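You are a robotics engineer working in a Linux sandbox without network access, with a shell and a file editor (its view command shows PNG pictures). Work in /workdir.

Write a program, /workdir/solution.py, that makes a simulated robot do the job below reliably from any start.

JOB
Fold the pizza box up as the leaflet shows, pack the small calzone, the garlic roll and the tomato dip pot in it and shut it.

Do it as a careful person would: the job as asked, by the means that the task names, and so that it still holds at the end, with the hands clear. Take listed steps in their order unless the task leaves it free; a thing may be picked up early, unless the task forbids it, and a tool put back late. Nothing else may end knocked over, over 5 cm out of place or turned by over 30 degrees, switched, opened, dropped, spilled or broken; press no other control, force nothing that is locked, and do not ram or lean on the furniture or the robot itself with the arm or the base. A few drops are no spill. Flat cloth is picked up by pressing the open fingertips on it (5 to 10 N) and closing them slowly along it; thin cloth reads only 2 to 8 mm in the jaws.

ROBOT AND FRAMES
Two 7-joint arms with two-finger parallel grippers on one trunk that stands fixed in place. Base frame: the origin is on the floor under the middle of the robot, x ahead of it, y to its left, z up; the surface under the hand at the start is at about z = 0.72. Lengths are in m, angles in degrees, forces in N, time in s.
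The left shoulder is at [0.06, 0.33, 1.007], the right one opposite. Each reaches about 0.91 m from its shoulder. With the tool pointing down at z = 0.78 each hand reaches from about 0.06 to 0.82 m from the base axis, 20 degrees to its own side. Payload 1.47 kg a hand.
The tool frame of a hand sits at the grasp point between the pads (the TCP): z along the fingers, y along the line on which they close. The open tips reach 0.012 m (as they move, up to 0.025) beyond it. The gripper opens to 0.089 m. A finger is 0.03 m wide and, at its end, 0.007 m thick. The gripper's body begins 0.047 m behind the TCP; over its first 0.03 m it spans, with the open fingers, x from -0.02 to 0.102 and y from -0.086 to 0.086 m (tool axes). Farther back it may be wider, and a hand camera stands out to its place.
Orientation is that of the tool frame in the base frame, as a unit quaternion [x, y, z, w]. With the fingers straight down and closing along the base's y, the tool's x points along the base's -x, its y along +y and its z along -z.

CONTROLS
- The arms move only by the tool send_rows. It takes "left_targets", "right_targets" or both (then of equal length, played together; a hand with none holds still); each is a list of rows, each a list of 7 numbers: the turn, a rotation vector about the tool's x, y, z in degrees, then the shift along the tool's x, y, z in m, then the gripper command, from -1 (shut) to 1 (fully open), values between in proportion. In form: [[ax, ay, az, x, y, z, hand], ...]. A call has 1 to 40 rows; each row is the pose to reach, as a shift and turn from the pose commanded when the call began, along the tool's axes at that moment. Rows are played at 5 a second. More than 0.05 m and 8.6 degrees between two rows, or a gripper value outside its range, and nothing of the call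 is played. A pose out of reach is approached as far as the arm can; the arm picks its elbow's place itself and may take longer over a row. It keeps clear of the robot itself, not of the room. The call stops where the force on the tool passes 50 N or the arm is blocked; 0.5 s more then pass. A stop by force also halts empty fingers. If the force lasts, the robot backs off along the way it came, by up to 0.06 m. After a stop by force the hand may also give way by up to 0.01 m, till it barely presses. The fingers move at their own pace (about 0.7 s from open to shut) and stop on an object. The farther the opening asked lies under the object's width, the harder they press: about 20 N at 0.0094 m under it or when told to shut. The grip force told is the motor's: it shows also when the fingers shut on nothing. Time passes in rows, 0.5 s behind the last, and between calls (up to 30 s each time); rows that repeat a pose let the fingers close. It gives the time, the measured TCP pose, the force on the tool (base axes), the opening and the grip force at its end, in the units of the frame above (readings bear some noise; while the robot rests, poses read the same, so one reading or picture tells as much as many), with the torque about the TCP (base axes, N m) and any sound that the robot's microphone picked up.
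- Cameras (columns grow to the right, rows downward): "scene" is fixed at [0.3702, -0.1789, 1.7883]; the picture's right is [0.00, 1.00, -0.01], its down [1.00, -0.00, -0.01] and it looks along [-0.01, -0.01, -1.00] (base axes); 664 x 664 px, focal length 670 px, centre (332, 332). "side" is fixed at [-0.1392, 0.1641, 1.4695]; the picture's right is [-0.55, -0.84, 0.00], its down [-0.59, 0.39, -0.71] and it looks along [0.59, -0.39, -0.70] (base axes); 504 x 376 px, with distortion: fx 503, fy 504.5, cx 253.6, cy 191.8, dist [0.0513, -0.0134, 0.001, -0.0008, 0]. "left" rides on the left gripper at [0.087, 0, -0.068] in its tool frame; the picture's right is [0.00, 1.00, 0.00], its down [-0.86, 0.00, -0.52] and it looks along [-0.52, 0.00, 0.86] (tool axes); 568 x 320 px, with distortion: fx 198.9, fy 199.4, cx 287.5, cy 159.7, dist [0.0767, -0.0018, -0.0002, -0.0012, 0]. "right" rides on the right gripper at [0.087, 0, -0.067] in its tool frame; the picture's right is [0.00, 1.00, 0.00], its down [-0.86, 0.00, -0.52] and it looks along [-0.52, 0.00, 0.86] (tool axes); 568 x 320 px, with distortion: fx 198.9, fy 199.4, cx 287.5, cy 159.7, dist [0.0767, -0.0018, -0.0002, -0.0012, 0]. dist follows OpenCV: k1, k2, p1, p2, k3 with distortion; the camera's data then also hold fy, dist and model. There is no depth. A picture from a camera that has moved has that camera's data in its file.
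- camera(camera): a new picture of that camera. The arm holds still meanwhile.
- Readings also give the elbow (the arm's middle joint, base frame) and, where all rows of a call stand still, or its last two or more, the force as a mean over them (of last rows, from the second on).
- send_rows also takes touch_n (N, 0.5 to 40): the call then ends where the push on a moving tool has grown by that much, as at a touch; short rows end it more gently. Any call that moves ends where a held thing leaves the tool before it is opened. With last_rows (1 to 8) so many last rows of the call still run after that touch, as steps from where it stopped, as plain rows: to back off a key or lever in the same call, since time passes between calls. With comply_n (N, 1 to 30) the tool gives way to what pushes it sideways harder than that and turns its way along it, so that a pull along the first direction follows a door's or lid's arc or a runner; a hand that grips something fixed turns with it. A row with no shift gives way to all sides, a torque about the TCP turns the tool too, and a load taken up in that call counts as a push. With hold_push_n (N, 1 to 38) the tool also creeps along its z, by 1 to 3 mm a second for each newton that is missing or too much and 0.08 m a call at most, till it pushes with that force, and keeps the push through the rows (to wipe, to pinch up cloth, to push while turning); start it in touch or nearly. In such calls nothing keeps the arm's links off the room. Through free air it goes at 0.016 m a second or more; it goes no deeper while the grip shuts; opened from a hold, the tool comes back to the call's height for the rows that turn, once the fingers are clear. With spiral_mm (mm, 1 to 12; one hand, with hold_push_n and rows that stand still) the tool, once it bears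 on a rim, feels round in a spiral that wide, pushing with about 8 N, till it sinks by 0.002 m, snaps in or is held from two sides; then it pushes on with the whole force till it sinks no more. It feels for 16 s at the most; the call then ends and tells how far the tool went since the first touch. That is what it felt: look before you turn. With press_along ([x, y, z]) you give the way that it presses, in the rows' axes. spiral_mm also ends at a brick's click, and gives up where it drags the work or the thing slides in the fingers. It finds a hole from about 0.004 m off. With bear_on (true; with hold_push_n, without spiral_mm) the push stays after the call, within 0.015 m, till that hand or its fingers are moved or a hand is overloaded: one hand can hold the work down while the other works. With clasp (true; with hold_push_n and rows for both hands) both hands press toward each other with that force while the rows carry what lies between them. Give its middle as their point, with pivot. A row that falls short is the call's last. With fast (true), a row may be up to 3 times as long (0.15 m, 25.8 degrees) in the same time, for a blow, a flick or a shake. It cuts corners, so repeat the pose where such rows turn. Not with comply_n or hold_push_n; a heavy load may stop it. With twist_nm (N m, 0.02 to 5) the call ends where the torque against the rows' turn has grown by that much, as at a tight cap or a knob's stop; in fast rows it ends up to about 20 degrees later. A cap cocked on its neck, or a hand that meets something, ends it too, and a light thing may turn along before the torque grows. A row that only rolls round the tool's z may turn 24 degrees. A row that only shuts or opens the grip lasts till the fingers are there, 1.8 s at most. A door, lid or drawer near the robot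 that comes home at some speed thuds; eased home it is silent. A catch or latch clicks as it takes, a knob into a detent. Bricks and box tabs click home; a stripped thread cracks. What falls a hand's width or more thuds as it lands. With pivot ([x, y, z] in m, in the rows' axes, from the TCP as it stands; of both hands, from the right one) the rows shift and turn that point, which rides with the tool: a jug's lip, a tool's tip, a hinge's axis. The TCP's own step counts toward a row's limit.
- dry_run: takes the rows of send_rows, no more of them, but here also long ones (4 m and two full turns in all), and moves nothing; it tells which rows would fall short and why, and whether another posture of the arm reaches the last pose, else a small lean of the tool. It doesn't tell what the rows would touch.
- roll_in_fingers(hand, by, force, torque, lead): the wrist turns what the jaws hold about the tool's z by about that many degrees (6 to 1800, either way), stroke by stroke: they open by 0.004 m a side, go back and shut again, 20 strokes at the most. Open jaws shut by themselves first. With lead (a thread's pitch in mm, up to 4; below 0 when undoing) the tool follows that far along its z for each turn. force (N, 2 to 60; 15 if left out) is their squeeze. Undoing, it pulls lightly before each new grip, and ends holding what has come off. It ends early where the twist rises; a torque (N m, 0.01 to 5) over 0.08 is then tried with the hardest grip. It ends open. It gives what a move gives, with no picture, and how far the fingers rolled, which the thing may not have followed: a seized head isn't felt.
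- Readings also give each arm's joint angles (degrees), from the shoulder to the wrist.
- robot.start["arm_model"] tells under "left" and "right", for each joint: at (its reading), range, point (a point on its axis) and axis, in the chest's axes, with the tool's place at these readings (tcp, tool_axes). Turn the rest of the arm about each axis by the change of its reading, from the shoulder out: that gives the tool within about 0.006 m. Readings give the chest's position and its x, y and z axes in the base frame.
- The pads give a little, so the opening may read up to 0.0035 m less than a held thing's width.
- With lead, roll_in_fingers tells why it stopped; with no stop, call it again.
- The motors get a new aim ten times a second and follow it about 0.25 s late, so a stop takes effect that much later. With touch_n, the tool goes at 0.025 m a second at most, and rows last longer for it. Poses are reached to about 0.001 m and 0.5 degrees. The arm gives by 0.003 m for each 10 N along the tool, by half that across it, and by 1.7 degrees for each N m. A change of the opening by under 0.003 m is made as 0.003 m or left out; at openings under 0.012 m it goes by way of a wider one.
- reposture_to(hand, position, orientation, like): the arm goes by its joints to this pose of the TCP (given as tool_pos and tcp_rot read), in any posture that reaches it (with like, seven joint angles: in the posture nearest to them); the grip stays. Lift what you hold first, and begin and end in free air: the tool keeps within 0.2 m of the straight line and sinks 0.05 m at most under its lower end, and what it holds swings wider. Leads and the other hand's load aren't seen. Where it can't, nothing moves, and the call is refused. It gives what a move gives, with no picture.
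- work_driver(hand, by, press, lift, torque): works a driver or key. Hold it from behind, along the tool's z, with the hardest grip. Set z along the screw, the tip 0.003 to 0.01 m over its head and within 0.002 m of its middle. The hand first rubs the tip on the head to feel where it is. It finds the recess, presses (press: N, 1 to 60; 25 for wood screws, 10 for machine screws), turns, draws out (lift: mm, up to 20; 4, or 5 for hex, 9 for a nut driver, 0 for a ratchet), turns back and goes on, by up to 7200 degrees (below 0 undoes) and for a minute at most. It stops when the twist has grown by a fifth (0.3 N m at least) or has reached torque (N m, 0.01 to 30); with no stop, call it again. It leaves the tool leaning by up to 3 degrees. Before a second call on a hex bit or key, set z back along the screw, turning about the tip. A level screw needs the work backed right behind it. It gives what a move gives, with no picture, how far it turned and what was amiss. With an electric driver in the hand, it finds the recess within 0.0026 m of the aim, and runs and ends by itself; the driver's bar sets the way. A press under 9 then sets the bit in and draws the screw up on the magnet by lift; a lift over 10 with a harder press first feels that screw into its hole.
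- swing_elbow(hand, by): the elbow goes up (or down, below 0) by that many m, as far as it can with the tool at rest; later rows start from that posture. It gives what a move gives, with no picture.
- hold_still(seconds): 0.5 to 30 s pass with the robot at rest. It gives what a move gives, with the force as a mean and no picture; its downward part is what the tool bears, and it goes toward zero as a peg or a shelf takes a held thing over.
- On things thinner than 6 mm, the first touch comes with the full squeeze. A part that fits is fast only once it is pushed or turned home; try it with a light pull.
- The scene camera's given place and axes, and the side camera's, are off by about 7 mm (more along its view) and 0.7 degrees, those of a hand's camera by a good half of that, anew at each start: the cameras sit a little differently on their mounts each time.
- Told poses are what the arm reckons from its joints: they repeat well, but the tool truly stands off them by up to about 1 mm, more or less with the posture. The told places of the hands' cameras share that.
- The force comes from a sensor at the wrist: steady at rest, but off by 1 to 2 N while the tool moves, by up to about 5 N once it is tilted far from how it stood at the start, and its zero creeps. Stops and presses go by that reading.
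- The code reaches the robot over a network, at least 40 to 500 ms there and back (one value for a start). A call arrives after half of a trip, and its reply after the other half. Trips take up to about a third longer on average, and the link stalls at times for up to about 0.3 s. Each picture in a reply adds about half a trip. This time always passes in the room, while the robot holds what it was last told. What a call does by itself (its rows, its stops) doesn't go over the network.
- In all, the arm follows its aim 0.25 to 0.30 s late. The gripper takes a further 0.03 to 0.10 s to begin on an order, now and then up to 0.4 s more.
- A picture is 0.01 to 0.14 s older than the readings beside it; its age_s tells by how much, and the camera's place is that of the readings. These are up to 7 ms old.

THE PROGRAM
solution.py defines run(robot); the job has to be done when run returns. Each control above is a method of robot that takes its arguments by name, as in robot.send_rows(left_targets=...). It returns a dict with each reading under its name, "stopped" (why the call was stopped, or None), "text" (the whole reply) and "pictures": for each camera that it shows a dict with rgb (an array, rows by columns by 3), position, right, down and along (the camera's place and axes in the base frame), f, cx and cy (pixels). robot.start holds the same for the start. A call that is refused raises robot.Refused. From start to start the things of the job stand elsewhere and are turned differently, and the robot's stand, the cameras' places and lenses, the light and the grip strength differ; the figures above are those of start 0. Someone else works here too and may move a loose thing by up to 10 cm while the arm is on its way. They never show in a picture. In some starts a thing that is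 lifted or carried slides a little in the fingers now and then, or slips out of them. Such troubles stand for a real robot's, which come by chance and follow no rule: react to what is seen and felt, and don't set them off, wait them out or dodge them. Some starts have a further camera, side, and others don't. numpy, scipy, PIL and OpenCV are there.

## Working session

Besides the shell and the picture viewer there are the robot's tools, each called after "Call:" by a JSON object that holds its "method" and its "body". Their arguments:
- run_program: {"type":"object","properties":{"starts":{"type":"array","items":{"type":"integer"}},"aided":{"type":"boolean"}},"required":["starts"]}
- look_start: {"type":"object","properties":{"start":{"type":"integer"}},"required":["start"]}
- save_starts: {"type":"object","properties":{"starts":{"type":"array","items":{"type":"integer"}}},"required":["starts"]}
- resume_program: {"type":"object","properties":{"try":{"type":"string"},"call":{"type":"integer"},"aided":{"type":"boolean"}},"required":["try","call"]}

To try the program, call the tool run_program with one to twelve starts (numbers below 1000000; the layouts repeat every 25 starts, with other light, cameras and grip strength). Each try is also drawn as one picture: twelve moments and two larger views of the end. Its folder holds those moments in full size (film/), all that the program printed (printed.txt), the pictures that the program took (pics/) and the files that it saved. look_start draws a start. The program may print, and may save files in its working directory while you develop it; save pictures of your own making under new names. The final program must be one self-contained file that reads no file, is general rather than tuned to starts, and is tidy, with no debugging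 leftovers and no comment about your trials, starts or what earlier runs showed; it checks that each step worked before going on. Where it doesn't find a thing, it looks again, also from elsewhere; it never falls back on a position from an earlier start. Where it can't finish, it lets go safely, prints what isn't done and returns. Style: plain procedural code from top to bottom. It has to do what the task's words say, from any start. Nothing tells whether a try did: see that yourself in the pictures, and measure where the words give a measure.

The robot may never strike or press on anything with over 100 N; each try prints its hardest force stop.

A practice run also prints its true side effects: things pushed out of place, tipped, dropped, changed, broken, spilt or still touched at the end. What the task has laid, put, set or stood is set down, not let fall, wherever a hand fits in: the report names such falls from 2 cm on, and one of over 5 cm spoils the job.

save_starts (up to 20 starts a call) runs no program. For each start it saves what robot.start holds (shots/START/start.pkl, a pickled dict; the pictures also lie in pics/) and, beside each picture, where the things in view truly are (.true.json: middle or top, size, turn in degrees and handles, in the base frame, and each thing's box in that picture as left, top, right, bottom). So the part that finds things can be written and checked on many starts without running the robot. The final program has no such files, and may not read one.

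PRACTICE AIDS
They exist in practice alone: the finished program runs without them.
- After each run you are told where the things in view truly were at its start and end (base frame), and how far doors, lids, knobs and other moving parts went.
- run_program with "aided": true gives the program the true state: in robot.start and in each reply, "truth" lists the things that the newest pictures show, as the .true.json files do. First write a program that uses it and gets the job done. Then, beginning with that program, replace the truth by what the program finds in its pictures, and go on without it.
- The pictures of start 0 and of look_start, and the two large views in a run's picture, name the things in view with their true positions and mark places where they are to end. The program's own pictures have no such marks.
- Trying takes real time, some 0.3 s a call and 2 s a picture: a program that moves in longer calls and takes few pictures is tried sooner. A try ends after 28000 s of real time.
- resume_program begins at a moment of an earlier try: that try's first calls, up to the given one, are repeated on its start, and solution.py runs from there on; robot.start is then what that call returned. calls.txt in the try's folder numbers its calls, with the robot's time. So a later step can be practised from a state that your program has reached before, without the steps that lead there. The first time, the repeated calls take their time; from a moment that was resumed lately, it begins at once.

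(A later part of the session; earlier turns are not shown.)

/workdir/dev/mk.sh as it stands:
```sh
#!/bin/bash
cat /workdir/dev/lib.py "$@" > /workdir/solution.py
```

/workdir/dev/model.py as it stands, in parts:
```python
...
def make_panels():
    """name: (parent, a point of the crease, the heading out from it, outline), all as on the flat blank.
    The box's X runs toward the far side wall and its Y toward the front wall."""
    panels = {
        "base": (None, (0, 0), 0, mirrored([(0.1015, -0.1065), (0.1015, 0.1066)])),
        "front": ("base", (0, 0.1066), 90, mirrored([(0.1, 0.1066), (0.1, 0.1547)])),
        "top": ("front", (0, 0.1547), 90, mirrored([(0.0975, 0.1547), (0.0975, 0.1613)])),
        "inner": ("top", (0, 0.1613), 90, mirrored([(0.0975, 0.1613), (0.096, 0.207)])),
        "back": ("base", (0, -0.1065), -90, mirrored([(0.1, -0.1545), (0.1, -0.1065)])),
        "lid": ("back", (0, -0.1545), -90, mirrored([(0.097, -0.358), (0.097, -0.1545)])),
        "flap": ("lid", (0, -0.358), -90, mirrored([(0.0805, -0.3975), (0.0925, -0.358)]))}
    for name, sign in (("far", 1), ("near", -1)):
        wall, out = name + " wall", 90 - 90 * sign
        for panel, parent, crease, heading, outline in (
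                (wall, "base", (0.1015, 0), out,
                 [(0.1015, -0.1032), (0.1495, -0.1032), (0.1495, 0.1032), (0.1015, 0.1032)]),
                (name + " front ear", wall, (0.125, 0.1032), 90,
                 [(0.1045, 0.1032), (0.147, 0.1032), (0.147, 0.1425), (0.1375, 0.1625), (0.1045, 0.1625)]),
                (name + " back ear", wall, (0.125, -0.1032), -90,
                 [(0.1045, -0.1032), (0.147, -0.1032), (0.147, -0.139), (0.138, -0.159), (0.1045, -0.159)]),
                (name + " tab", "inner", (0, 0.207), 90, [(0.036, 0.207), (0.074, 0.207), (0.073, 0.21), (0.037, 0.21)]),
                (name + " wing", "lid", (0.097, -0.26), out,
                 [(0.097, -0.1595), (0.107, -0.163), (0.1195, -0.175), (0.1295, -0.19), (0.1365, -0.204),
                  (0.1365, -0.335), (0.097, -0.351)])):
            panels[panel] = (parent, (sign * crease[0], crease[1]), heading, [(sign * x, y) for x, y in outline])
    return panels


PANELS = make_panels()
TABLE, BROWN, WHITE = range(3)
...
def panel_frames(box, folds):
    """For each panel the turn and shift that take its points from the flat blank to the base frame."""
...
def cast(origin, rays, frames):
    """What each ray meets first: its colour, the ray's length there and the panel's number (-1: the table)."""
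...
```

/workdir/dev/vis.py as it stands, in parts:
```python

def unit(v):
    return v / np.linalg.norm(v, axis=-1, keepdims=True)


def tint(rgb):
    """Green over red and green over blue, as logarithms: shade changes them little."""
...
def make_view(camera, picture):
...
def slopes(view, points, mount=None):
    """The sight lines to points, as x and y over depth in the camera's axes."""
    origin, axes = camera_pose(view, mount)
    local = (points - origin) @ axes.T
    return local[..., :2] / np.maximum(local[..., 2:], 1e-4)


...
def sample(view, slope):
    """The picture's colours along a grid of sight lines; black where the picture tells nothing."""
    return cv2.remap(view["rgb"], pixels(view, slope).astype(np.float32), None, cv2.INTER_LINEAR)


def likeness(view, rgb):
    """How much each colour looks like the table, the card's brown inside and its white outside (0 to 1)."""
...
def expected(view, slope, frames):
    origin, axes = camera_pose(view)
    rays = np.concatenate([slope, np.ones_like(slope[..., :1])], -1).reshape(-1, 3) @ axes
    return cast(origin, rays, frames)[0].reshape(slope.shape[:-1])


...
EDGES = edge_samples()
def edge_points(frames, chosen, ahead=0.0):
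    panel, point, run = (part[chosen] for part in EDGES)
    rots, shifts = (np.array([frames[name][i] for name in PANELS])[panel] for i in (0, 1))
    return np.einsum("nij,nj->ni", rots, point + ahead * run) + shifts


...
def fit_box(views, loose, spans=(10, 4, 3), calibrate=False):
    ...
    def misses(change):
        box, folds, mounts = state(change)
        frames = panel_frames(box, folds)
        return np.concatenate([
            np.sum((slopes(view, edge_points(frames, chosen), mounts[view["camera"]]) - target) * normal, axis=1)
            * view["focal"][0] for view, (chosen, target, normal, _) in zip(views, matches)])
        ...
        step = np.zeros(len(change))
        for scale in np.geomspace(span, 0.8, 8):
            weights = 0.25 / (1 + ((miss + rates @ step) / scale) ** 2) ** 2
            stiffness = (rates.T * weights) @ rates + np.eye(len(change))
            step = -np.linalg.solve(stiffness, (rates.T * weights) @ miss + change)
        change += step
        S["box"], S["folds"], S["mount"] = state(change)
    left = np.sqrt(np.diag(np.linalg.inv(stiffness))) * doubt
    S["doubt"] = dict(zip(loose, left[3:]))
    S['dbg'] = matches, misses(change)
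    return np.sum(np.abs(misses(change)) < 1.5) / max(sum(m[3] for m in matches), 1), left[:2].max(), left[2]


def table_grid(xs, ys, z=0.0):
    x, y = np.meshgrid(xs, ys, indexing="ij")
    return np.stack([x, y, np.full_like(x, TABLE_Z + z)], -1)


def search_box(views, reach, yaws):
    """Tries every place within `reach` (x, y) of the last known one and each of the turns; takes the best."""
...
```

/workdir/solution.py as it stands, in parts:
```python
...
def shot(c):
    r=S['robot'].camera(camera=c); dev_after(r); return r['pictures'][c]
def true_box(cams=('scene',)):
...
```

```bash
mkdir -p /workdir/src; cd /workdir/src
cat > p1_core.py <<'E'
"""Folds the flat pizza box, packs the calzone, the garlic roll and the dip pot, and shuts the box."""
import re

import cv2
import numpy as np
from scipy.spatial.transform import Rotation as Rot

TABLE_Z = 0.72
CARD = 0.003
SHOULDER = {"left": np.array([0.06, 0.33]), "right": np.array([0.06, -0.33])}
SIDE = {"left": 1, "right": -1}
OTHER = {"left": "right", "right": "left"}
FULL_OPEN = 0.0888
HALF_FINGER = 0.015
UP = np.array([0.0, 0.0, 1.0])

# The robot, its last reply, each hand's commanded pose, and all that is known of the box and the room.
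S = {}


class Trouble(Exception):
    pass


# ---------------------------------------------------------------- frames and poses


def turn(axis, degrees):
    return Rot.from_rotvec(np.asarray(axis, float) * degrees, degrees=True)


def flat(degrees):
    a = np.radians(degrees)
    return np.array([np.cos(a), np.sin(a), 0.0])


def heading_of(v):
    return np.degrees(np.arctan2(v[1], v[0]))


def wrap(degrees):
    return (degrees + 180) % 360 - 180


def unit(v):
    return v / np.linalg.norm(v, axis=-1, keepdims=True)


def box_turn(box=None):
    """A box's place is (x, y, turn). Its X runs toward the far side wall and its Y toward the front wall."""
    return turn(UP, (S["box"] if box is None else box)[2])


def to_base(point, box=None):
    box = S["box"] if box is None else box
    return np.array([box[0], box[1], TABLE_Z]) + box_turn(box).apply(point)


def to_box(point):
    return box_turn().inv().apply(np.asarray(point) - [S["box"][0], S["box"][1], TABLE_Z])


def tip_length(opening):
    """How far the fingertips reach beyond the TCP."""
    return np.sqrt(0.0533 ** 2 - (opening / 2 - 0.0097) ** 2) - 0.0283


def hand_turn(heading, lean=0.0, toward=0.0):
    """Fingers down, the camera's side toward `heading`, the wrist leaning toward `toward`."""
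    return turn(flat(toward + 90), lean) * turn(UP, heading) * turn([1, 0, 0], 180)


def tip_pose(point, rot, opening, x=0.0, y=0.0, box=None):
    """The pose that puts the point (x, y) of the fingertips' plane at a point of the box frame."""
    rot = box_turn(box) * rot
    return to_base(point, box) - rot.apply([x, y, tip_length(opening)]), rot, opening


def shifted(hand, by, opening=None):
    """The hand's commanded pose, shifted along the box's axes."""
    pos, rot, now = S[hand]
    return pos + box_turn().apply(by), rot, now if opening is None else opening


def measured(hand):
    reply = S["reply"]
    return np.array(reply[hand + "_tool_pos"]), Rot.from_quat(reply[hand + "_tcp_rot"])


def tip_place(hand):
    pos, rot = measured(hand)
    return to_box(pos + rot.apply([0, 0, tip_length(S["reply"][hand + "_width"])]))


def force(hand):
    return box_turn().inv().apply(S["reply"][hand + "_ft_force"])


# ---------------------------------------------------------------- moving the arms


def sync(hand, stopped=False):
    """Takes the measured pose as the commanded one."""
    pos, rot = measured(hand)
    _, aim, opening = S[hand]
    S[hand] = pos, rot if stopped or (aim.inv() * rot).magnitude() > 0.012 else aim, opening


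def rows_through(hand, poses, step):
    pos, rot, _ = S[hand]
    rows = []
    for pose in poses:
        spin = (rot.inv() * pose[1]).as_rotvec(degrees=True)
        count = int(max(np.linalg.norm(pose[0] - pos) / step, np.linalg.norm(spin) / 8) + 0.999) or 1
        for share in np.arange(1, count + 1) / count:
            rows.append((pos + (pose[0] - pos) * share, rot * turn(spin, share), pose[2]))
        pos, rot, _ = pose
    return rows


def move_hands(ways, step=0.04, **options):
    """Leads hands through lists of (position, turn, opening), `step` a row. Tells whether a touch ended the move."""
    rows = {hand: rows_through(hand, poses, step) for hand, poses in ways.items()}
    count = max(len(r) for r in rows.values())
    first = 0
    while first < count:
        targets, last = {}, {}
        for hand, r in rows.items():
            pos, rot, _ = S[hand]
            part = [r[min(i, len(r) - 1)] for i in range(first, min(first + 40, count))]
            targets[hand + "_targets"] = [
                [*(rot.inv() * q).as_rotvec(degrees=True).tolist(), *rot.inv().apply(p - pos).tolist(),
                 float(np.clip(2 * w / FULL_OPEN - 1, -1, 1))] for p, q, w in part]
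            last[hand] = part[-1]
        reply = S["reply"] = S["robot"].send_rows(**targets, **options)
        S.update(last)
        why = reply["stopped"] or ("out of reach" if "out of reach" in reply["text"] else None)
        if not why:
            first += 40
            continue
        for hand in SIDE:
            if hand in rows or "limit" in why:
                sync(hand, stopped=hand in rows)
        if "left the tool" in why and not S["carrying"]:
            first += max(int(re.search(r"row (\d+)", why).group(1)) - 2, 1)
        elif "touch_n" in options and not re.search("limit|reach|left the tool", why):
            return True
        else:
            raise Trouble("a move was cut short: " + why)
    return False


def move(hand, poses, step=0.04, **options):
    return move_hands({hand: poses}, step, **options)


def dwell(seconds):
    S["reply"] = S["robot"].hold_still(seconds=seconds)


def rise(hand, height):
    lack = TABLE_Z + height - S[hand][0][2]
    if lack > 0.005:
        move(hand, [shifted(hand, UP * lack)], 0.03)
    sync(hand)


def wrist_roll(hand, pos, rot):
    """The camera's heading, counted from the line that runs from the shoulder to the hand."""
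    return wrap(heading_of(rot.apply([1, 0, 0])) - heading_of(pos[:2] - SHOULDER[hand]))


def travel(hand, pose, height=0.16):
    """Up, across and down to a pose, turning the way that the wrist allows."""
    rise(hand, height)
    pos, rot, _ = S[hand]
    goal = np.append(pose[0][:2], max(pose[0][2], TABLE_Z + height))
    h0, h1 = (heading_of(r.apply([1, 0, 0])) for r in (rot, pose[1]))
    rolled = wrist_roll(hand, goal, pose[1]) - wrist_roll(hand, pos, rot)
    spin = rolled + wrap(h1 - h0 - rolled)
    rest = (rot.inv() * turn(UP, -spin) * pose[1]).as_rotvec(degrees=True)
    count = int(max(np.linalg.norm(goal - pos) / 0.045, (abs(spin) + np.linalg.norm(rest)) / 8)) + 1
    way = [(pos + (goal - pos) * s, turn(UP, spin * s) * rot * turn(rest, s), pose[2])
           for s in np.arange(1, count + 1) / count]
    move(hand, way + [pose], 0.046)
    sync(hand)


def reposture(hand, pos, rot):
    """Goes to a pose with the elbow straight above the line from the shoulder to the hand."""
    bearing = heading_of(pos[:2] - SHOULDER[hand])
    like = [-SIDE[hand] * bearing, -10, 0, 110, 0, 70, SIDE[hand] * wrist_roll(hand, pos, rot)]
    S["reply"] = S["robot"].reposture_to(hand=hand, position=pos.tolist(), orientation=rot.as_quat().tolist(),
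                                         like=[float(a) for a in like])
    S[hand] = (*measured(hand), S[hand][2])


def press_to(hand, wanted, rest):
    """Leans on what the hand touches until it pushes with the force wanted (box axes)."""
    give = max(0.0013 * np.sum((S[hand][0][:2] - SHOULDER[hand]) ** 2), 0.0003)
    for _ in range(8):
        lack = np.asarray(wanted) + force(hand) - rest
        if np.abs(lack).max() < 2.5:
            break
        by = np.clip(lack * give * [0.7, 0.7, 1], [-0.004, -0.004, -0.008], [0.004, 0.004, 0.008])
        move(hand, [shifted(hand, by)] * 2)
E
python3 - <<'E'
m=open('../dev/model.py').read()
m=m.replace("""all as on the flat blank.
    The box's X runs toward the far side wall and its Y toward the front wall.\"\"\"""","""all as on the flat blank.\"\"\"""").replace("(0.097, -0.26), out","(0.097, -0.265), out")
open('p2_model.py','w').write("\n\n# ---------------------------------------------------------------- the box's shape\n"+m)
v=open('../dev/vis.py').read()
v=v.replace('''def unit(v):
    return v / np.linalg.norm(v, axis=-1, keepdims=True)


''','').replace("    S['dbg'] = matches, misses(change)\n","").replace('''    S["doubt"] = dict(zip(loose, left[3:]))\n''','')
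v+='''

def scan_fold(views, name, angles):
    """Sets one fold to the angle at which the box looks most like the pictures."""
    family = [name]
    for child, (parent, *_) in PANELS.items():
        if parent in family:
            family.append(child)
    chosen = np.flatnonzero(np.isin(EDGES[0], [list(PANELS).index(member) for member in family]))[::5]
    tries = [panel_frames(S["box"], {**S["folds"], name: angle}) for angle in angles]
    swept = np.vstack([edge_points(frames, chosen) for frames in tries])
    scores = -0.02 * np.abs(np.asarray(angles) - S["folds"][name])
    for view in views:
        slope = np.clip(slopes(view, swept), [-1.3, -0.8], [1.3, 0.8])
        low, high = slope.min(0) - 0.01, slope.max(0) + 0.01
        pitch = max(np.sqrt(np.prod(high - low) / 2500), 1.5 / view["focal"][0])
        grid = np.stack(np.meshgrid(*map(np.arange, low, high, [pitch] * 2)), -1)
        like = likeness(view, sample(view, grid))
        known = like.sum(-1) > 0.3
        for i, frames in enumerate(tries if known.any() else []):
            scores[i] += like[known][np.arange(known.sum()), expected(view, grid[known], frames)].sum()
    S["folds"][name] = float(angles[scores.argmax()])
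'''
open('p3_vis.py','w').write("\n\n# ---------------------------------------------------------------- fitting the box to pictures\n"+v)
E
cat > p4_look.py <<'E'


# ---------------------------------------------------------------- looking


def look(*cameras):
    return [make_view(camera, S["robot"].camera(camera=camera)["pictures"][camera]) for camera in cameras]


def survey():
    """Looks at the table from several sides, finds the flat blank and learns how the cameras sit on their mounts."""
    for dx, dy in ((0, 0), (0.07, 0.06), (-0.02, 0.1)):
        def above(x, y):
            return np.array([x + dx, y + dy, TABLE_Z + 0.33])
        reposture("left", above(0.36, 0.30), hand_turn(90))
        left = look("left")
        reposture("right", above(0.50, -0.30), hand_turn(0))
        right = look("right")
        for x, y, heading in ((0.50, -0.08, 0), (0.45, -0.12, 90), (0.33, -0.28, 180)):
            travel("right", (above(x, y), hand_turn(heading), FULL_OPEN))
            right += look("right")
        scene = look("scene")
        travel("left", (above(0.50, 0.03), hand_turn(0), FULL_OPEN))
        views = left + look("left") + right + scene
        S["box"], S["mount"] = np.array([0.45, -0.13, 0.0]), {camera: np.zeros(6) for camera in S["mount"]}
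        search_box([right[0], right[-1]] + scene, (0.2, 0.25), range(-50, 51, 5))
        if fit_box(views, {}, (12, 8, 4, 3, 3), calibrate=True)[0] > 0.6:
            map_table(views)
            return
    raise Trouble("the flat box was not found")


def map_table(views):
    """Notes the table's near edge, the wall at its right end, and the places where something stands on it."""
    xs, ys = np.arange(0.1, 1.0, 0.005), np.arange(-0.9, 0.45, 0.005)
    grid = table_grid(xs, ys)
    votes = sum(likeness(view, sample(view, slopes(view, grid)))[..., TABLE] > 0.7 for view in views)
    sure = cv2.morphologyEx((votes >= 2).astype(np.uint8), cv2.MORPH_OPEN, np.ones((5, 5), np.uint8))
    S["edge"] = np.percentile(xs[sure.argmax(0)][sure.any(0)], 15)
    S["wall"] = np.percentile(ys[sure.argmax(1)][sure.any(1)], 15)
    zenith = to_base(UP * 100)
    card = cast(zenith, grid.reshape(-1, 3) - zenith, panel_frames(S["box"], S["folds"]))[2] >= 0
    free = (votes > 0) | cv2.dilate(card.reshape(votes.shape).astype(np.uint8), np.ones((3, 3), np.uint8))
    taken = cv2.morphologyEx(1 - free.astype(np.uint8), cv2.MORPH_OPEN, np.ones((7, 7), np.uint8))
    S["taken"] = grid[taken > 0][:, :2]


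def free_ahead(y_from, y_to):
    """How far from the robot the table is clear, over a stretch of y."""
    x, y = S["taken"].T
    return x[(x > S["edge"] + 0.25) & (y > max(y_from, S["wall"] + 0.06)) & (y < y_to)].min(initial=1.0)


def free_left(x_from, x_to):
    """How far to the left the table is clear, over a stretch of x."""
    x, y = S["taken"].T
    return y[(x > max(x_from, S["edge"] + 0.02)) & (x < x_to) & (y > S["wall"] + 0.6)].min(initial=0.45)


def locate(*changed):
    """Finds the box's place and folds anew; `changed` names the folds that may have come far from the known ones."""
    known = S["box"], S["folds"]
    loose = {name: 6 for name, angle in S["folds"].items() if abs(angle) > 3 or name in changed}
    for glance in ([0.03, 0, 0.03], [-0.06, 0, 0.02], [0.03, 0, 0.02], None):
        views = look("scene", "left", "right")
        fits = []
        for widely in (False, True):
            S["box"], S["folds"] = known[0], dict(known[1])
            if widely:
                search_box(views, (0.11, 0.11), known[0][2] + np.arange(-24, 25, 4))
            for name in changed:
                scan_fold(views, name, np.arange(-44, 125, 4))
            share, place_doubt, turn_doubt = fit_box(views, loose, (10, 6, 4, 3))
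            fits.append((share * (place_doubt < 0.001 and turn_doubt < 0.5), S["box"], S["folds"]))
            if fits[0][0] > 0.72:
                break
        share, S["box"], S["folds"] = max(fits, key=lambda fit: fit[0])
        if share > 0.5:
            return views
        S["box"], S["folds"] = known
        for hand in SIDE:
            if glance and S[hand][0][2] > TABLE_Z + 0.18:
                move(hand, [shifted(hand, glance)])
    raise Trouble("the box was not recognised in the pictures")
E
cat > p5_fold.py <<'E'


# ---------------------------------------------------------------- holding and shifting the box


def stand_by(hand):
    """Waits above its own end of the box, where its camera sees the whole of it."""
    travel(hand, tip_pose([0.04, SIDE[hand] * 0.22, 0.2], hand_turn(0), 0.0))


def withdraw():
    """Takes both hands straight up off the box and back to where they wait."""
    for hand in sorted(SIDE, key=lambda hand: -S[hand][0][2]):
        let_go(hand)
        rise(hand, 0.22)
    for hand in SIDE:
        stand_by(hand)


def holder_pose(hand, spot, z):
    """Leaning back toward its own side, the hand rests on the lower corner of its shut fingertips."""
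    return tip_pose([*spot, z], hand_turn(-90 * SIDE[hand], 30, 90 * SIDE[hand]), 0.0, x=-HALF_FINGER)


def hold_down(hand, spot, push, brace=(0, 0)):
    """Pins the card to the table at a spot, braced against the other hand's push, and finds the box once more."""
    travel(hand, holder_pose(hand, spot, 0.07))
    for _ in range(3):
        before = to_base([*spot, 0])
        locate()
        if np.linalg.norm(to_base([*spot, 0]) - before) < 0.01:
            break
        travel(hand, holder_pose(hand, spot, 0.07), 0.1)
    move(hand, [holder_pose(hand, spot, CARD + 0.004)] * 2, 0.02)
    rest, S["release"][hand] = force(hand), S[hand]
    move(hand, [holder_pose(hand, spot, CARD - 0.001)], 0.002)
    press_to(hand, [*brace, -push], rest)
    locate()
    if np.linalg.norm(tip_place(hand)[:2] - spot) > 0.035 or force(hand)[2] - rest[2] < 0.7 * push:
        raise Trouble("the box is not held down")


def let_go(hand):
    if hand in S["release"]:
        move(hand, [S["release"].pop(hand)], 0.004)
        rise(hand, 0.12)


def slide_blank(change):
    """Presses both hands' shut fingertips on the card and shifts and turns it by about `change`."""
    def over(hand, z, box=None):
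        return tip_pose([0, 0.13 if hand == "left" else -0.22, z], hand_turn(0), 0.0, box=box)
    for hand in SIDE:
        travel(hand, over(hand, 0.07))
    locate()
    move_hands({hand: [over(hand, 0.07), over(hand, CARD + 0.002)] for hand in SIDE}, 0.02)
    stroke = change * [1.25, 1.25, 1.6]  # the fingertips slip on the card
    count = int(max(np.linalg.norm(stroke[:2]) / 0.01, abs(stroke[2]) / 2)) + 1
    shares = [0] * 6 + [(i + 1) / count for i in range(count)] + [1] * 2
    move_hands({hand: [over(hand, CARD + 0.002, S["box"] + stroke * s) for s in shares] for hand in SIDE},
               hold_push_n=10)
    move_hands({hand: [shifted(hand, UP * 0.07)] for hand in SIDE}, 0.02)
    S["box"] = S["box"] + change


def drag_tray(change):
    """Pinches the locked front wall and draws the box along by `change`."""
    travel("left", tip_pose([0, 0.103, 0.08], hand_turn(0), 0.04))
    locate()
    move("left", [tip_pose([0, 0.103, z], hand_turn(0), 0.04) for z in (0.08, 0.028)], 0.02)
    move("left", [shifted("left", np.zeros(3), 0.0)] * 4)
    goal = S["box"] + change
    move("left", [tip_pose([0, 0.103, 0.028], hand_turn(0), 0.04, box=goal)[:2] + (0.0,)], 0.015)
    S["box"] = goal
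    move("left", [shifted("left", np.zeros(3), 0.04)] * 3)


def bring_box(x, y):
    """Brings the box to a place, square to the robot."""
    for _ in range(10):
        change = np.array([x, y, 0]) - S["box"]
        if np.all(np.abs(change) < [0.008, 0.012, 2.5]):
            return
        if S["folds"]["inner"] > 60:
            drag_tray(change)
        else:
            slide_blank(change / max(1, np.linalg.norm(change[:2]) / 0.08, abs(change[2]) / 18))
        for hand in SIDE:
            stand_by(hand)
        locate()
    raise Trouble("the box could not be shifted to a free place")


def make_room(least_x, ahead, span):
    """Shifts the box, if need be, so that the hands work clear of the robot's body and of what stands beyond it."""
    x, y, yaw = S["box"]
    low = max(least_x, S["edge"] + 0.11)
    high = max(min(free_ahead(y + span[0], y + span[1]) - ahead, 0.51), low)
    if not low <= x <= high or abs(y - S["lane"]) > 0.02 or abs(yaw) > 5:
        bring_box(max(min(S["home"], high - 0.008), low + 0.008), S["lane"])


def choose_place():
    """The place for the flat blank: between the wall and the serving board, on the table and within reach."""
    ahead = free_ahead(S["wall"], S["wall"] + 0.68)
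    S["home"] = min(max(S["edge"] + 0.14, 0.44), max(ahead - 0.255, 0.403))
    S["board"] = free_left(S["home"] - 0.16, S["home"] + 0.16)
    S["lane"] = np.clip(S["board"] - 0.265, S["wall"] + 0.42, S["wall"] + 0.52)


# ---------------------------------------------------------------- folding panels that lie flat

# name: (length from the crease, angle pushed to, least rest angle, holding spot, holding force, brace,
#        least x of the box, room needed beyond the box's middle, the stretch of Y that needs it)
FLAPS = {
    "near wall": (0.048, 158, 88, (0.035, 0.01), 22, (-4, 0), 0.395, 0.16, (-0.2, 0.2)),
    "far wall": (0.048, 158, 88, (-0.035, 0.01), 22, (4, 0), 0.32, 0.245, (-0.1, 0.1)),
    "front": (0.1004, 95, 35, (0, -0.07), 22, (0, 3), 0.32, 0.15, (-0.4, 0.2)),
    "far wing": (0.038, 158, 90, (-0.035, -0.265), 27, (5, 0), 0.32, 0.217, (-0.36, -0.17)),
    "near wing": (0.038, 158, 90, (0.035, -0.265), 27, (-5, 0), 0.43, 0.14, (-0.36, -0.17)),
    "flap": (0.039, 97, 48, (0, -0.215), 27, (0, -4), 0.36, 0.13, (-0.45, 0.1))}


def flap_pose(name, reach, z, lead=0.0, lift=0.0):
    """The narrow faces of the half-open fingers stand `reach` outside a crease, the second finger's tip at height z.
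    The first finger is `lead` nearer to the crease and `lift` higher."""
    _, crease, out, _ = PANELS[name]
    half = 0.0285
    rot = turn(UP, -np.degrees(lead / (2 * half))) * turn(flat(out), -np.degrees(lift / (2 * half))) * hand_turn(out)
    point = np.array([*crease, z]) + flat(out) * reach + flat(out + 90) * half
    return tip_pose(point, rot, 0.05, x=-HALF_FINGER, y=-half)


def feel_card(hand, name):
    """Touches the flat panel with one fingertip; returns how far off the table's told height is."""
    def at(z):
        return flap_pose(name, FLAPS[name][0] - 0.025, z, 0.003, -0.001)
    move(hand, [at(0.06)])
    move(hand, [at(CARD + 0.005)] * 2, 0.02)
    sync(hand)
    move(hand, [at(CARD - 0.001)] * 2, 0.002)
    table = measured(hand)[0][2] - at(CARD + 0.001)[0][2]
    move(hand, [at(0.008)])
    return table


def catch_edge(hand, name):
    """Lifts a flat panel's edge by friction with one finger and slips the other's tip under it.
    Returns how far inside the edge the hand then aims."""
    length, out, table = FLAPS[name][0], flat(PANELS[name][2]), feel_card(hand, name)
    move(hand, [flap_pose(name, length + 0.011, 0.008, 0.003, -0.001)] * 2, 0.02)
    rest = force(hand)
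    move(hand, [flap_pose(name, length + 0.011, table + 0.001, 0.003, -0.001)] * 2, 0.003)
    reach, push = length + 0.007, 0.0
    while push < 8:
        reach -= np.clip((9.5 - push) * 0.0004, 0.0008, 0.003)
        if reach < length - 0.016:
            raise Trouble(f"the edge of the {name} was not felt")
        move(hand, [flap_pose(name, reach, table + 0.001, 0.003, -0.001)] * 2)
        push = (force(hand) - rest) @ out
    move(hand, [flap_pose(name, reach - inward, table + 0.0005, lead, lift) for inward, lead, lift in (
        (0, 0.003, 0.002), (0, 0.003, 0.004), (0.0005, 0.003, 0.0055),
        (0.002, 0.001, 0.0055), (0.004, -0.001, 0.0055), (0.004, -0.004, 0.0055))])
    return length - reach + 0.005


def arc_pose(name, angle, preload):
    """The fingers behind a panel that stands at `angle`: under its edge at first, on its back past upright."""
    length, (c, s, _) = FLAPS[name][0], flat(angle)
    slant = np.interp(angle, [25, 50], [1, 0])
    if angle <= 90:
        reach = length * c - np.interp(angle, [25, 60], [preload, 0.002])
        z = max(length * s - np.interp(angle, [20, 50, 90], [0.005, 0.005, 0.011]), 0.0015)
    else:
        r = length - np.interp(angle, [90, 140], [0.011, 0.008])
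        reach, z = r * c - 0.002 * s, r * s + 0.002 * c
    return flap_pose(name, reach, z, -0.004 * slant, 0.003 * slant)


def sweep_flap(hand, name, angle):
    """Pushes a panel round its crease to `angle`, well past where it is to stay, and lets the crease set."""
    length, first = FLAPS[name][0], min(S["folds"][name], 50)
    if first < 6:
        first, preload = np.degrees(0.01 / length), catch_edge(hand, name)
    else:
        preload = 0.005
        pos, rot, opening = arc_pose(name, first, preload)
        outside = pos + box_turn().apply(flat(PANELS[name][2]) * 0.02)
        move(hand, [(outside + UP * 0.06, rot, opening), (outside, rot, opening)], 0.02)
    move(hand, [arc_pose(name, a, preload) for a in np.arange(first, 56, np.degrees(0.0034 / length))], 0.006)
    move(hand, [arc_pose(name, a, preload) for a in np.linspace(60, angle, int((angle - 60) / 5) + 1)])
    dwell(4)
    for _ in range(3 if angle > 120 else 0):
        high = measured(hand)[0][2] - arc_pose(name, angle, preload)[0][2] - 0.0035
        if high < 0.001 or np.linalg.norm(force(hand)) > 25:
            break
        move(hand, [shifted(hand, -UP * min(high, 0.003))])
        dwell(4)
    dwell(2)
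    move(hand, [arc_pose(name, a, preload) for a in range(angle - 10, 39, -10)])


def fold_flap(name):
    """One hand holds the box down and the other folds a panel up."""
    length, angle, least, spot, push, brace, *room = FLAPS[name]
    hand = "left" if name == "front" else "right"
    for attempt in range(4):
        try:
            make_room(*room)
            travel(hand, flap_pose(name, length, 0.17))
            hold_down(OTHER[hand], spot, push, brace)
            sweep_flap(hand, name, angle + min(attempt, 2))
            travel(hand, flap_pose(name, length, 0.17))
            S["folds"][name] = 0.6 * angle
            locate(name, *[ear for ear in EARS if PANELS[ear][0] == name])
            let_go(OTHER[hand])
            stand_by(OTHER[hand])
            stand_by(hand)
        except Trouble as trouble:
            recover(trouble, name)
        if S["folds"][name] >= least - attempt:
            return
    raise Trouble(f"the {name} does not stay up")


def recover(trouble, *changed):
    print("Starting the step again:", trouble)
    withdraw()
    locate(*changed)


# ---------------------------------------------------------------- the ears and the front wall

# name: (side in X, end in Y, least x of the box, room needed beyond its middle, the stretch of Y that needs it)
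EARS = {"far back ear": (1, -1, 0.32, 0.225, (-0.25, -0.03)), "far front ear": (1, 1, 0.32, 0.225, (0.03, 0.2)),
        "near front ear": (-1, 1, 0.34, 0.15, (-0.4, 0.2)), "near back ear": (-1, -1, 0.395, 0.15, (-0.4, 0.2))}


def ear_pose(name, angle, z=0.009):
    """The shut fingers behind an ear that has come `angle` round its upright crease, leading with one corner."""
    side, end = EARS[name][:2]
    rot = hand_turn(0, 22 if end < 0 else 16, 90 * end)
    corners = rot.apply([[x, y, 0] for x in (-HALF_FINGER, HALF_FINGER) for y in (-0.007, 0.007)])
    c, s, _ = flat(angle)
    along, out = np.array([-side * s, end * c, 0]), np.array([side * c, end * s, 0])
    weight = np.exp(-(corners @ out) / 0.003)
    lead = weight @ corners / weight.sum()
    place = along * (0.039 - lead @ along) + out * (0.0015 - (corners @ out).min())
    return tip_pose(place + [side * 0.103, end * 0.1032, z], rot, 0.0)


def fold_ear(name):
    side, end, *room = EARS[name]
    hand = "left" if end > 0 else "right"
    for attempt in range(4):
        try:
            make_room(*room)
            hold_down(OTHER[hand], (0, -0.07 if end > 0 else 0.05), 20)
            angle = 150 + 3 * attempt
            travel(hand, ear_pose(name, -90, 0.08))
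            move(hand, [ear_pose(name, a) for a in [*range(-90, 31, 15), *np.linspace(40, angle, 12)]], 0.02)
            dwell(6)
            move(hand, [ear_pose(name, a) for a in range(angle - 10, 59, -20)] + [ear_pose(name, 60, 0.09)], 0.02)
            stand_by(hand)
            S["folds"][name] = 0.6 * angle
            locate(name)
            let_go(OTHER[hand])
            stand_by(OTHER[hand])
        except Trouble as trouble:
            recover(trouble, name)
        if S["folds"][name] >= 80:
            return
    raise Trouble(f"the {name} does not stay in")


def roll_pose(angle):
    """The shut fingertips bear on the inner wall, which stands `angle` past upright on the raised front wall."""
    top = flat(min(angle * 0.6, 90))
    hinge = np.array([0.1066 - 0.0066 * top[1], 0.0496 + 0.0066 * top[0]])
    c, s, _ = flat(angle)
    twist = np.interp(angle, [105, 150], [0, 90])
    depth = flat(twist) @ [0.007, HALF_FINGER, 0]
    reach, depth = (0.036, -depth) if angle <= 90 else (np.interp(angle, [90, 120, 155], [0.026, 0.036, 0.047]), depth)
    y, z = hinge + reach * np.array([-s, c]) + 0.0015 * np.array([c, s])
    y += np.interp(angle, [30, 60, 120, 160], [0, 0.007, 0.007, 0])
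    return tip_pose([0, y - depth, max(z, CARD + 0.0015)], hand_turn(twist), 0.0)


def roll_inner_wall(most_force):
    """Rolls the inner wall over the ears and pushes its foot on until the tabs are over their slots."""
    move("left", [tip_pose([0, 0.22, z], hand_turn(0), 0.0) for z in (0.2, 0.06)], 0.03)
    rest = force("left")
    move("left", [tip_pose([0, y, z], hand_turn(0), 0.0) for y, z in ((0.19, 0.06), (0.15, 0.075), (0.125, 0.085))]
         + [roll_pose(10)], 0.008)
    move("left", [roll_pose(a) for a in [*range(15, 106, 6), *np.arange(112.5, 166, 7.5)]], 0.004)
    for _ in range(18):
        move("left", [shifted("left", [0, 0.003, 0])] * 2)
        push, y = (rest - force("left"))[1], tip_place("left")[1]
        if push > most_force or y > 0.094 or (y > 0.089 and push > most_force - 5):
            break
    dwell(3)
    move("left", [roll_pose(160), shifted("left", [0, -0.06, 0]), shifted("left", [0, -0.06, 0.08])], 0.01)


def lock_front_wall():
    for attempt in range(4):
        try:
            make_room(*FLAPS["front"][6:])
            hold_down("right", (0, -0.07), 36, (0, -5))
            roll_inner_wall(30 + attempt)
            let_go("right")
            stand_by("right")
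            travel("left", tip_pose([0, 0.06, 0.17], hand_turn(-90), 0.0))
            S["folds"].update(front=90, top=82, inner=98)
            locate("front", "top", "inner")
            stand_by("left")
        except Trouble as trouble:
            recover(trouble, "front", "top", "inner")
        if S["folds"]["front"] > 83 and S["folds"]["front"] + S["folds"]["top"] + S["folds"]["inner"] > 260:
            return
    raise Trouble("the front wall's tabs did not lock")


# ---------------------------------------------------------------- the lid


def lid_place(angle, along, outside=0.0):
    """A point of the lid (box frame) when the lid has come `angle` round from lying open."""
    wall, lid = flat(angle - max(min(angle * 0.35, 16), angle - 90)), flat(angle)
    hinge = np.array([0, -0.1065 - 0.048 * wall[0], 0.0015 + 0.048 * wall[1]])
    return hinge + along * np.array([0, -lid[0], lid[1]]) + outside * np.array([0, -lid[1], -lid[0]])


def flap_grip(angle, opening):
    return tip_pose(lid_place(angle, 0.2005, -0.016), hand_turn(0, angle + 12, 90), 0.003)[:2] + (opening,)


def lid_push(y, z, lean):
    """The leading corners of the half-open fingertips, which lean back from the lid."""
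    return tip_pose([0, y, z], hand_turn(-90, lean, -90), 0.05, x=-HALF_FINGER)


def lift_lid():
    """Lifts the lid by its flap, which starts the back wall's crease, and lets it down again."""
    pos, rot, opening = flap_grip(0, 0.07)
    move("right", [(pos + UP * 0.05, rot, opening)])
    move("right", [flap_grip(0, 0.07)], 0.02)
    move("right", [flap_grip(0, 0.0)] * 4)
    if S["reply"]["right_width"] < 0.0015:
        raise Trouble("the lid's flap is not in the fingers")
    move("right", [flap_grip(a, 0.0) for a in range(5, 56, 5)], 0.02)
    dwell(4)
    move("right", [flap_grip(a, 0.0) for a in range(50, 14, -5)] + [flap_grip(15, 0.07)] * 3, 0.02)
    move("right", [(S["right"][0] + S["right"][1].apply([0, 0, -0.05]), *S["right"][1:])], 0.02)


def push_back_wall_up():
    """Pushes the lid up from its far edge, then lower down until the back wall stands."""
    def arc(angle, back=0.0, up=0.0):
        c, s, _ = flat(angle) * 0.253
        return lid_push(-0.1065 - c - back, max(s - np.interp(angle, [15, 40], [0.025, 0.04]), 0.008) + up, 0)
    travel("right", arc(6, 0.03, 0.08))
    move("right", [arc(6, 0.03)], 0.02)
    move("right", [arc(a) for a in range(12, 62, 4)] + [lid_push(*place) for place in (
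        (-0.2135, 0.18, 0), (-0.18, 0.185, 20), (-0.162, 0.15, 36), (-0.14, 0.066, 40), (-0.105, 0.067, 40))], 0.01)
    dwell(5)
    move("right", [lid_push(*place) for place in ((-0.15, 0.06, 40), (-0.2, 0.07, 30), (-0.32, 0.1, 0))], 0.01)


def raise_lid():
    make_room(*FLAPS["flap"][6:])
    travel("right", tip_pose([0, -0.34, 0.2], hand_turn(0), 0.07))
    hold_down("left", (0, 0.045), 22)
    lift_lid()
    push_back_wall_up()
    let_go("left")
    stand_by("left")
    travel("right", tip_pose([0.04, -0.38, 0.26], hand_turn(0), 0.0), 0.28)
    S["folds"].update(back=44, lid=5)
    locate("back")
    if S["folds"]["back"] < 25:
        raise Trouble("the back wall does not stay up")
E
cat > p8_run.py <<'E'


# ---------------------------------------------------------------- the job


def begin(robot):
    S.update(robot=robot, reply=robot.start, carrying=False, release={}, box=np.zeros(3),
             folds={name: 0.0 for name in PANELS}, mount={camera: np.zeros(6) for camera in ("scene", *SIDE)})
    for hand in SIDE:
        S[hand] = (*measured(hand), robot.start[hand + "_width"])


def find_box():
    survey()
    choose_place()
    for hand in SIDE:
        stand_by(hand)


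def fold_side_walls():
    fold_flap("near wall")
    fold_flap("far wall")


def fold_ears():
    for name in EARS:
        fold_ear(name)


def raise_front_wall():
    fold_flap("front")


def fold_lid_edges():
    S["lane"] = min(S["board"] - 0.135, S["wall"] + 0.64)
    for name in ("far wing", "near wing", "flap"):
        fold_flap(name)


STEPS = [(find_box, "find the box"), (fold_side_walls, "fold the side walls up"), (fold_ears, "fold the ears in"),
         (raise_front_wall, "fold the front wall up"), (lock_front_wall, "roll the inner wall into its slots"),
         (fold_lid_edges, "fold the lid's wings and flap up"), (raise_lid, "raise the back wall and the lid")]


def run(robot):
    begin(robot)
    for number, (step, _) in enumerate(STEPS):
        try:
            step()
        except (Trouble, robot.Refused) as trouble:
            print(f"Stopped: {trouble}. Not done:", "; ".join(what for _, what in STEPS[number:]))
            return
    print("The box is folded, packed and shut.")
E
cat > zdev.py <<'E'


# ======== development overlay
import pickle, sys, traceback, time
from scipy.optimize import least_squares
np.set_printoptions(precision=4, suppress=True, linewidth=200)
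T = {}; LAST = {}; D = {'call': 0, 'seen': set(), 'shots': [], 'elbow': 0, 'fmax': 0, 'err': [0, 0, 0]}; LOG = open('log.txt', 'w')
TN = {'front': 'front wall', 'top': 'wall top', 'inner': 'inner wall', 'back': 'back wall', 'lid': 'lid', 'flap': 'lid flap'}
for a, b in (('far', 'left'), ('near', 'right')):
    TN.update({a + ' wall': b + ' side', a + ' front ear': b + ' front ear', a + ' back ear': b + ' back ear', a + ' wing': b + ' lid wing'})
PIV = {'front': (0, .1066), 'back': (0, -.1065), 'far wall': (.1015, 0), 'near wall': (-.1015, 0), 'top': (0, .1547), 'inner': (0, .1613), 'lid': (0, -.1545), 'flap': (0, -.358)}
def log(*a): print(D['call'], *a, file=LOG, flush=True)
def short(n): return ''.join(w[0] for w in n.split()) if ' ' in n else n
def tfolds(): return {**{n: T.get('pizza box ' + t, {}).get('now', 0) for n, t in TN.items()}, 'far tab': 0, 'near tab': 0, 'base': 0}
def angles():
    f = tfolds(); ch = [n for n in f if abs(f[n] - LAST.get(n, 0)) > .9]; LAST.update({n: f[n] for n in ch})
    return ' '.join(f'{short(n)}={f[n]:.0f}' for n in ch)
def tbox():
    folds = tfolds(); b = T['pizza box']; box = np.array([*b['centre'][:2], wrap(b['yaw'] - 180)])
    use = [n for n in PIV if 'pizza box ' + TN[n] in D['seen']]; w = 1 if 'pizza box' in D['seen'] else .001
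    def res(p):
        fr = panel_frames(p, folds); r = [w * (p[2] - box[2]) * .001, *(w * (p[:2] - box[:2]))]
        for n in use: r += list((fr[n][0] @ [*PIV[n], .0015] + fr[n][1] - T['pizza box ' + TN[n]]['pivot'])[:2])
        return np.array(r) * 1000
    return least_squares(res, box, x_scale=[.001, .001, .1]).x
def caller():
    st = [f for f in traceback.extract_stack()[:-2] if f.name not in ('call', 'move', 'move_hands', 'dwell', '<listcomp>')]
    return st[-2].name + '>' + st[-1].name
class Spy:
    def __init__(self, robot): self.r = robot; self.start = robot.start; self.Refused = robot.Refused; self.note(robot.start)
    def note(self, r):
        for x in r.get('truth') or []: T[x['name']] = x; D['seen'].add(x['name'])
    def __getattr__(self, name):
        def call(**k):
            D['call'] += 1
            if name != 'camera': D['seen'] = set()
            r = getattr(self.r, name)(**k)
            if name != 'hold_still': self.note(r)
            if name == 'camera':
                p = r['pictures'][k['camera']]
                D['shots'].append(dict(name=k['camera'], call=D['call'], pic={**p, 'rgb': cv2.imencode('.jpg', np.ascontiguousarray(p['rgb']), [1, 97, cv2.IMWRITE_JPEG_SAMPLING_FACTOR, cv2.IMWRITE_JPEG_SAMPLING_FACTOR_444])[1]},
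                                       reply={a: b for a, b in S['reply'].items() if a not in ('pictures', 'text', 'truth', 'arm_model')}))
                return r
            if name == 'dry_run': return r
            old, S['reply'] = S['reply'], r; s = ''
            for h in SIDE:
                F = force(h); D['fmax'] = max(D['fmax'], np.linalg.norm(F))
                if h + '_targets' in k or k.get('hand') == h or abs(F).max() > 4:
                    s += f" {h[0]}{'*' if h + '_targets' in k else ''}{(tip_place(h) * 1000).round().astype(int)} F{F.round(1)} w{r[h + '_width'] * 1000:.1f}" + (f" g{r[h + '_finger_force']:.1f}" if r[h + '_finger_force'] > .3 else '')
                    if 'travel' in caller(): s += f" j{np.round(r[h + '_joint angles']).astype(int)}"
            S['reply'] = old; D['elbow'] = min(D['elbow'], r['right_elbow'][1])
            log(caller(), s, angles())
            for l in r['text'].split('\n'):
                if not l.startswith(('stops so far', 'time_s', 'left_', 'right_', 'chest', 'left joints', 'right joints', 'truth', 'taken')) and 'changed by as much' not in l: log('   !', l[:230])
            return r
        return call
def state(): return {k: v for k, v in S.items() if k not in ('robot', 'reply')}
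_locate, _fit, _survey = locate, fit_box, survey
def fit_box(*a, **k):
    r = _fit(*a, **k); D['fits'].append(round(float(r[0]), 2)); return r
def judged(fn, tag):
    def inner(*a):
        before = pickle.dumps(state()); D['shots'] = []; D['fits'] = []; t = time.process_time()
        try: return fn(*a)
        finally:
            rec = dict(args=a, before=pickle.loads(before), after=state(), shots=D['shots'], T=dict(T), seen=set(D['seen']))
            s = ''
            if 'pizza box' in T:
                tb, tf = tbox(), tfolds(); e = (S['box'] - tb) * [1000, 1000, 1]; rec.update(box=tb, folds=tf)
                s = f'err{e.round(1)} ' + ' '.join(f'{short(n)}:{S["folds"][n]:.0f}/{tf[n]:.0f}' for n in TN if abs(S['folds'][n] - tf[n]) > 2.5 or n in a)
                D['err'] = np.maximum(D['err'], abs(e))
            else: s = ' '.join(f'{short(n)}:{S["folds"][n]:.0f}' for n in a)
            log('  ' + tag, S['box'].round(3), D['fits'], s, f'{time.process_time() - t:.1f}s')
            pickle.dump(rec, open(f"L{D['call']:04d}.pkl", 'wb'))
    return inner
locate, survey = judged(_locate, 'LOCATE'), judged(_survey, 'SURVEY')
def staged(step):
    def inner():
        pickle.dump(dict(S=state(), call=D['call'], T=T), open(f'state_{step.__name__}.pkl', 'wb')); log('=====', step.__name__)
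        D.update(elbow=0, fmax=0, err=[0, 0, 0]); n = D['call']
        try: step()
        finally:
            ch = tfolds() if T else S['folds']
            print(f"{n} {step.__name__[-10:]} {S['box'].round(2)} e{np.round(D['err'], 1)} el{D['elbow'] - S.get('wall', 0):.2f}",
                  ' '.join(f'{short(k)}={ch[k]:.0f}' for k in TN if abs(ch[k] - D.get('shown', {}).get(k, 0)) > 2)); D['shown'] = dict(ch)
    return inner
_begin = begin
def begin(robot):
    global STEPS
    spy = Spy(robot); _begin(spy)
    names = [s.__name__ for s, _ in STEPS]
    if RESUME:
        st = pickle.loads(RESUME); S.update(st['S']); D['call'] = st['call']; T.update({**st['T'], **T}); D['shown'] = tfolds()
    STEPS = [(staged(s), w) for s, w in STEPS[names.index(FIRST) if FIRST else 0: names.index(LASTSTEP) + 1 if LASTSTEP else None]]
E
cat > mk.py <<'E'
#!/usr/bin/env python3
"""mk.py [dev [to=STEP] [from=RUN:STEP]]"""
import sys,glob,pickle,os
os.chdir('/workdir/src')
s=''.join(open(f).read() for f in sorted(glob.glob('p[0-9]*.py')))
if 'dev' in sys.argv:
    o=dict(a.split('=') for a in sys.argv if '=' in a); res=first=None
    if 'from' in o:
        run,first=o['from'].split(':'); res=open(f'/workdir/runs/{run}/state_{first}.pkl','rb').read(); print('resume',run,'call',pickle.loads(res)['call'])
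    s+=open('zdev.py').read()+f"RESUME={res!r}\nFIRST={first!r}\nLASTSTEP={o.get('to')!r}\n"
    if 'extra' in o: s+=open(o['extra']).read()
open('/workdir/solution.py','w').write(s); compile(s,'s','exec'); print(len(s.split('\n')),'lines')
E
chmod +x mk.py; ./mk.py dev; python3 -c "import cv2;print(cv2.__version__, cv2.IMWRITE_JPEG_SAMPLING_FACTOR)"; python3 -m pyflakes ../solution.py 2>&1 | head
```

```text
1120 lines
4.12.0 7
python3.13: No module named pyflakes
```

Call:
{"method": "run_program", "body": {"starts": [0], "aided": true}}

```text
start 0: the program ran to its end; ended at 743 s after 494 calls; force stops 1, the hardest at 50 N; side effects: none; picture: runs/048_start0/film.png
truly, at the start (base frame, m): pizza box middle [0.404, -0.229, 0.721], turned 166.0 degrees; small calzone middle [0.524, 0.097, 0.748], turned -84.0 degrees; pizza box inside top [0.404, -0.231, 0.723], turned 166.0 degrees; garlic roll middle [0.405, 0.086, 0.748], turned 96.0 degrees; tomato dip pot middle [0.323, 0.078, 0.748], turned -84.0 degrees; pizza box left side middle [0.526, -0.26, 0.721], turned to 0.0 degrees (shut 90.0, open 0.0); serving board middle [0.44, 0.089, 0.726], turned -84.0 degrees; box leaflet middle [0.797, -0.219, 0.853], turned -76.0 degrees; pizza box left back ear middle [0.494, -0.387, 0.721], turned to 0.0 degrees (shut 90.0, open 0.0); pizza box left front ear middle [0.559, -0.132, 0.721], turned to -0.0 degrees (shut 90.0, open 0.0); pizza box inner wall middle [0.45, -0.05, 0.721], turned to 0.0 degrees (shut 90.0, open 0.0); pizza box back wall middle [0.372, -0.356, 0.721], turned to 0.0 degrees (shut 90.0, open 0.0); pizza box wall top middle [0.444, -0.076, 0.721], turned to -0.0 degrees (shut 90.0, open 0.0); pizza box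 front wall middle [0.437, -0.103, 0.721], turned to -0.0 degrees (shut 90.0, open 0.0); pizza box right front ear middle [0.316, -0.07, 0.721], turned to -0.0 degrees (shut 90.0, open 0.0); pizza box left lid wing middle [0.453, -0.51, 0.721], turned to 0.0 degrees (shut 90.0, open 0.0)
truly, at the end (base frame, m): pizza box middle [0.481, -0.105, 0.722], turned 179.0 degrees; small calzone middle [0.524, 0.106, 0.748], turned -89.0 degrees; pizza box inside top [0.481, -0.107, 0.723], turned 179.0 degrees; garlic roll middle [0.404, 0.104, 0.748], turned 91.0 degrees; tomato dip pot middle [0.322, 0.102, 0.748], turned -88.0 degrees; pizza box left lid wing middle [0.571, -0.367, 0.74], turned to 95.7 degrees (shut 90.0, open 0.0); pizza box lid middle [0.476, -0.361, 0.721], turned to 0.0 degrees (shut 90.0, open 0.0); pizza box left back ear middle [0.553, -0.211, 0.745], turned to 88.0 degrees (shut 90.0, open 0.0); pizza box back wall middle [0.478, -0.236, 0.722], turned to -0.0 degrees (shut 90.0, open 0.0); pizza box right lid wing middle [0.361, -0.362, 0.726], turned to 14.6 degrees (shut 90.0, open 0.0); pizza box lid flap middle [0.474, -0.482, 0.722], turned to 0.4 degrees (shut 90.0, open 0.0); pizza box right back ear middle [0.404, -0.208, 0.745], turned to 87.0 degrees (shut 90.0, open 0.0); pizza box left side middle [0.583, -0.107, 0.746], turned to 90.0 degrees (shut 90.0, open 0.0); box leaflet middle [0.797, -0.219, 0.853], turned -76.0 degrees; pizza box right side middle [0.38, -0.103, 0.746], turned to 89.9 degrees (shut 90.0, open 0.0); pizza box wall top middle [0.483, -0.002, 0.77], turned to 80.7 degrees (shut 90.0, open 0.0)
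truly, parts that move: pizza box left side turns from 90 (shut) to 0 (open) degrees: 0 at the start, 0 to 158.6 on the way, 90 at the end; pizza box left back ear turns from 90 (shut) to 0 (open) degrees: 0 at the start, -71.5 to 151.2 on the way, 88 at the end; pizza box left front ear turns from 90 (shut) to 0 (open) degrees: -0 at the start, -71.6 to 149.2 on the way, 89.6 at the end; pizza box inner wall turns from 90 (shut) to 0 (open) degrees: 0 at the start, 0 to 109 on the way, 98.3 at the end; pizza box back wall turns from 90 (shut) to 0 (open) degrees: 0 at the start, -0.1 to 0.5 on the way, -0 at the end; pizza box wall top turns from 90 (shut) to 0 (open) degrees: -0 at the start, -0 to 97.8 on the way, 80.7 at the end; pizza box front wall turns from 90 (shut) to 0 (open) degrees: -0 at the start, -0 to 90.5 on the way, 89.5 at the end; pizza box right front ear turns from 90 (shut) to 0 (open) degrees: -0 at the start, -73.9 to 150.6 on the way, 89.6 at the end
0 find_box [  0.4   -0.23 -14.37] e[0.3 0.4 0. ] el0.27 
15 side_walls [ 0.41 -0.24 -0.75] e[0.5 0.8 0.2] el0.21 fw=94 ffe=-39 fbe=-40 nw=94 nfe=-41 nbe=-41
128 fold_ears [ 0.41 -0.24 -0.65] e[0.9 0.8 0.1] el0.32 fw=88 ffe=87 fbe=88 nw=89 nfe=88 nbe=88
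234 front_wall [ 0.41 -0.24 -0.48] e[0.5 0.7 0.2] el0.26 front=51
Starting the step again: a move was cut short: stopped in row 5 (right hand): the force on the tool passed its limit at 50 N (the readings are from after the stop); the commanded pose is now the measured one
276 front_wall [ 0.41 -0.23  0.06] e[0.7 0.6 0.1] el0.26 front=90 top=80 inner=99 ffe=90
Starting the step again: a move was cut short: out of reach
320 _lid_edges [ 0.49 -0.11 -0.76] e[1.  1.  0.2] el0.38 fw=96 nw=15
Stopped: a move was cut short: out of reach. Not done: fold the lid's wings and flap up; raise the back wall and the lid
```

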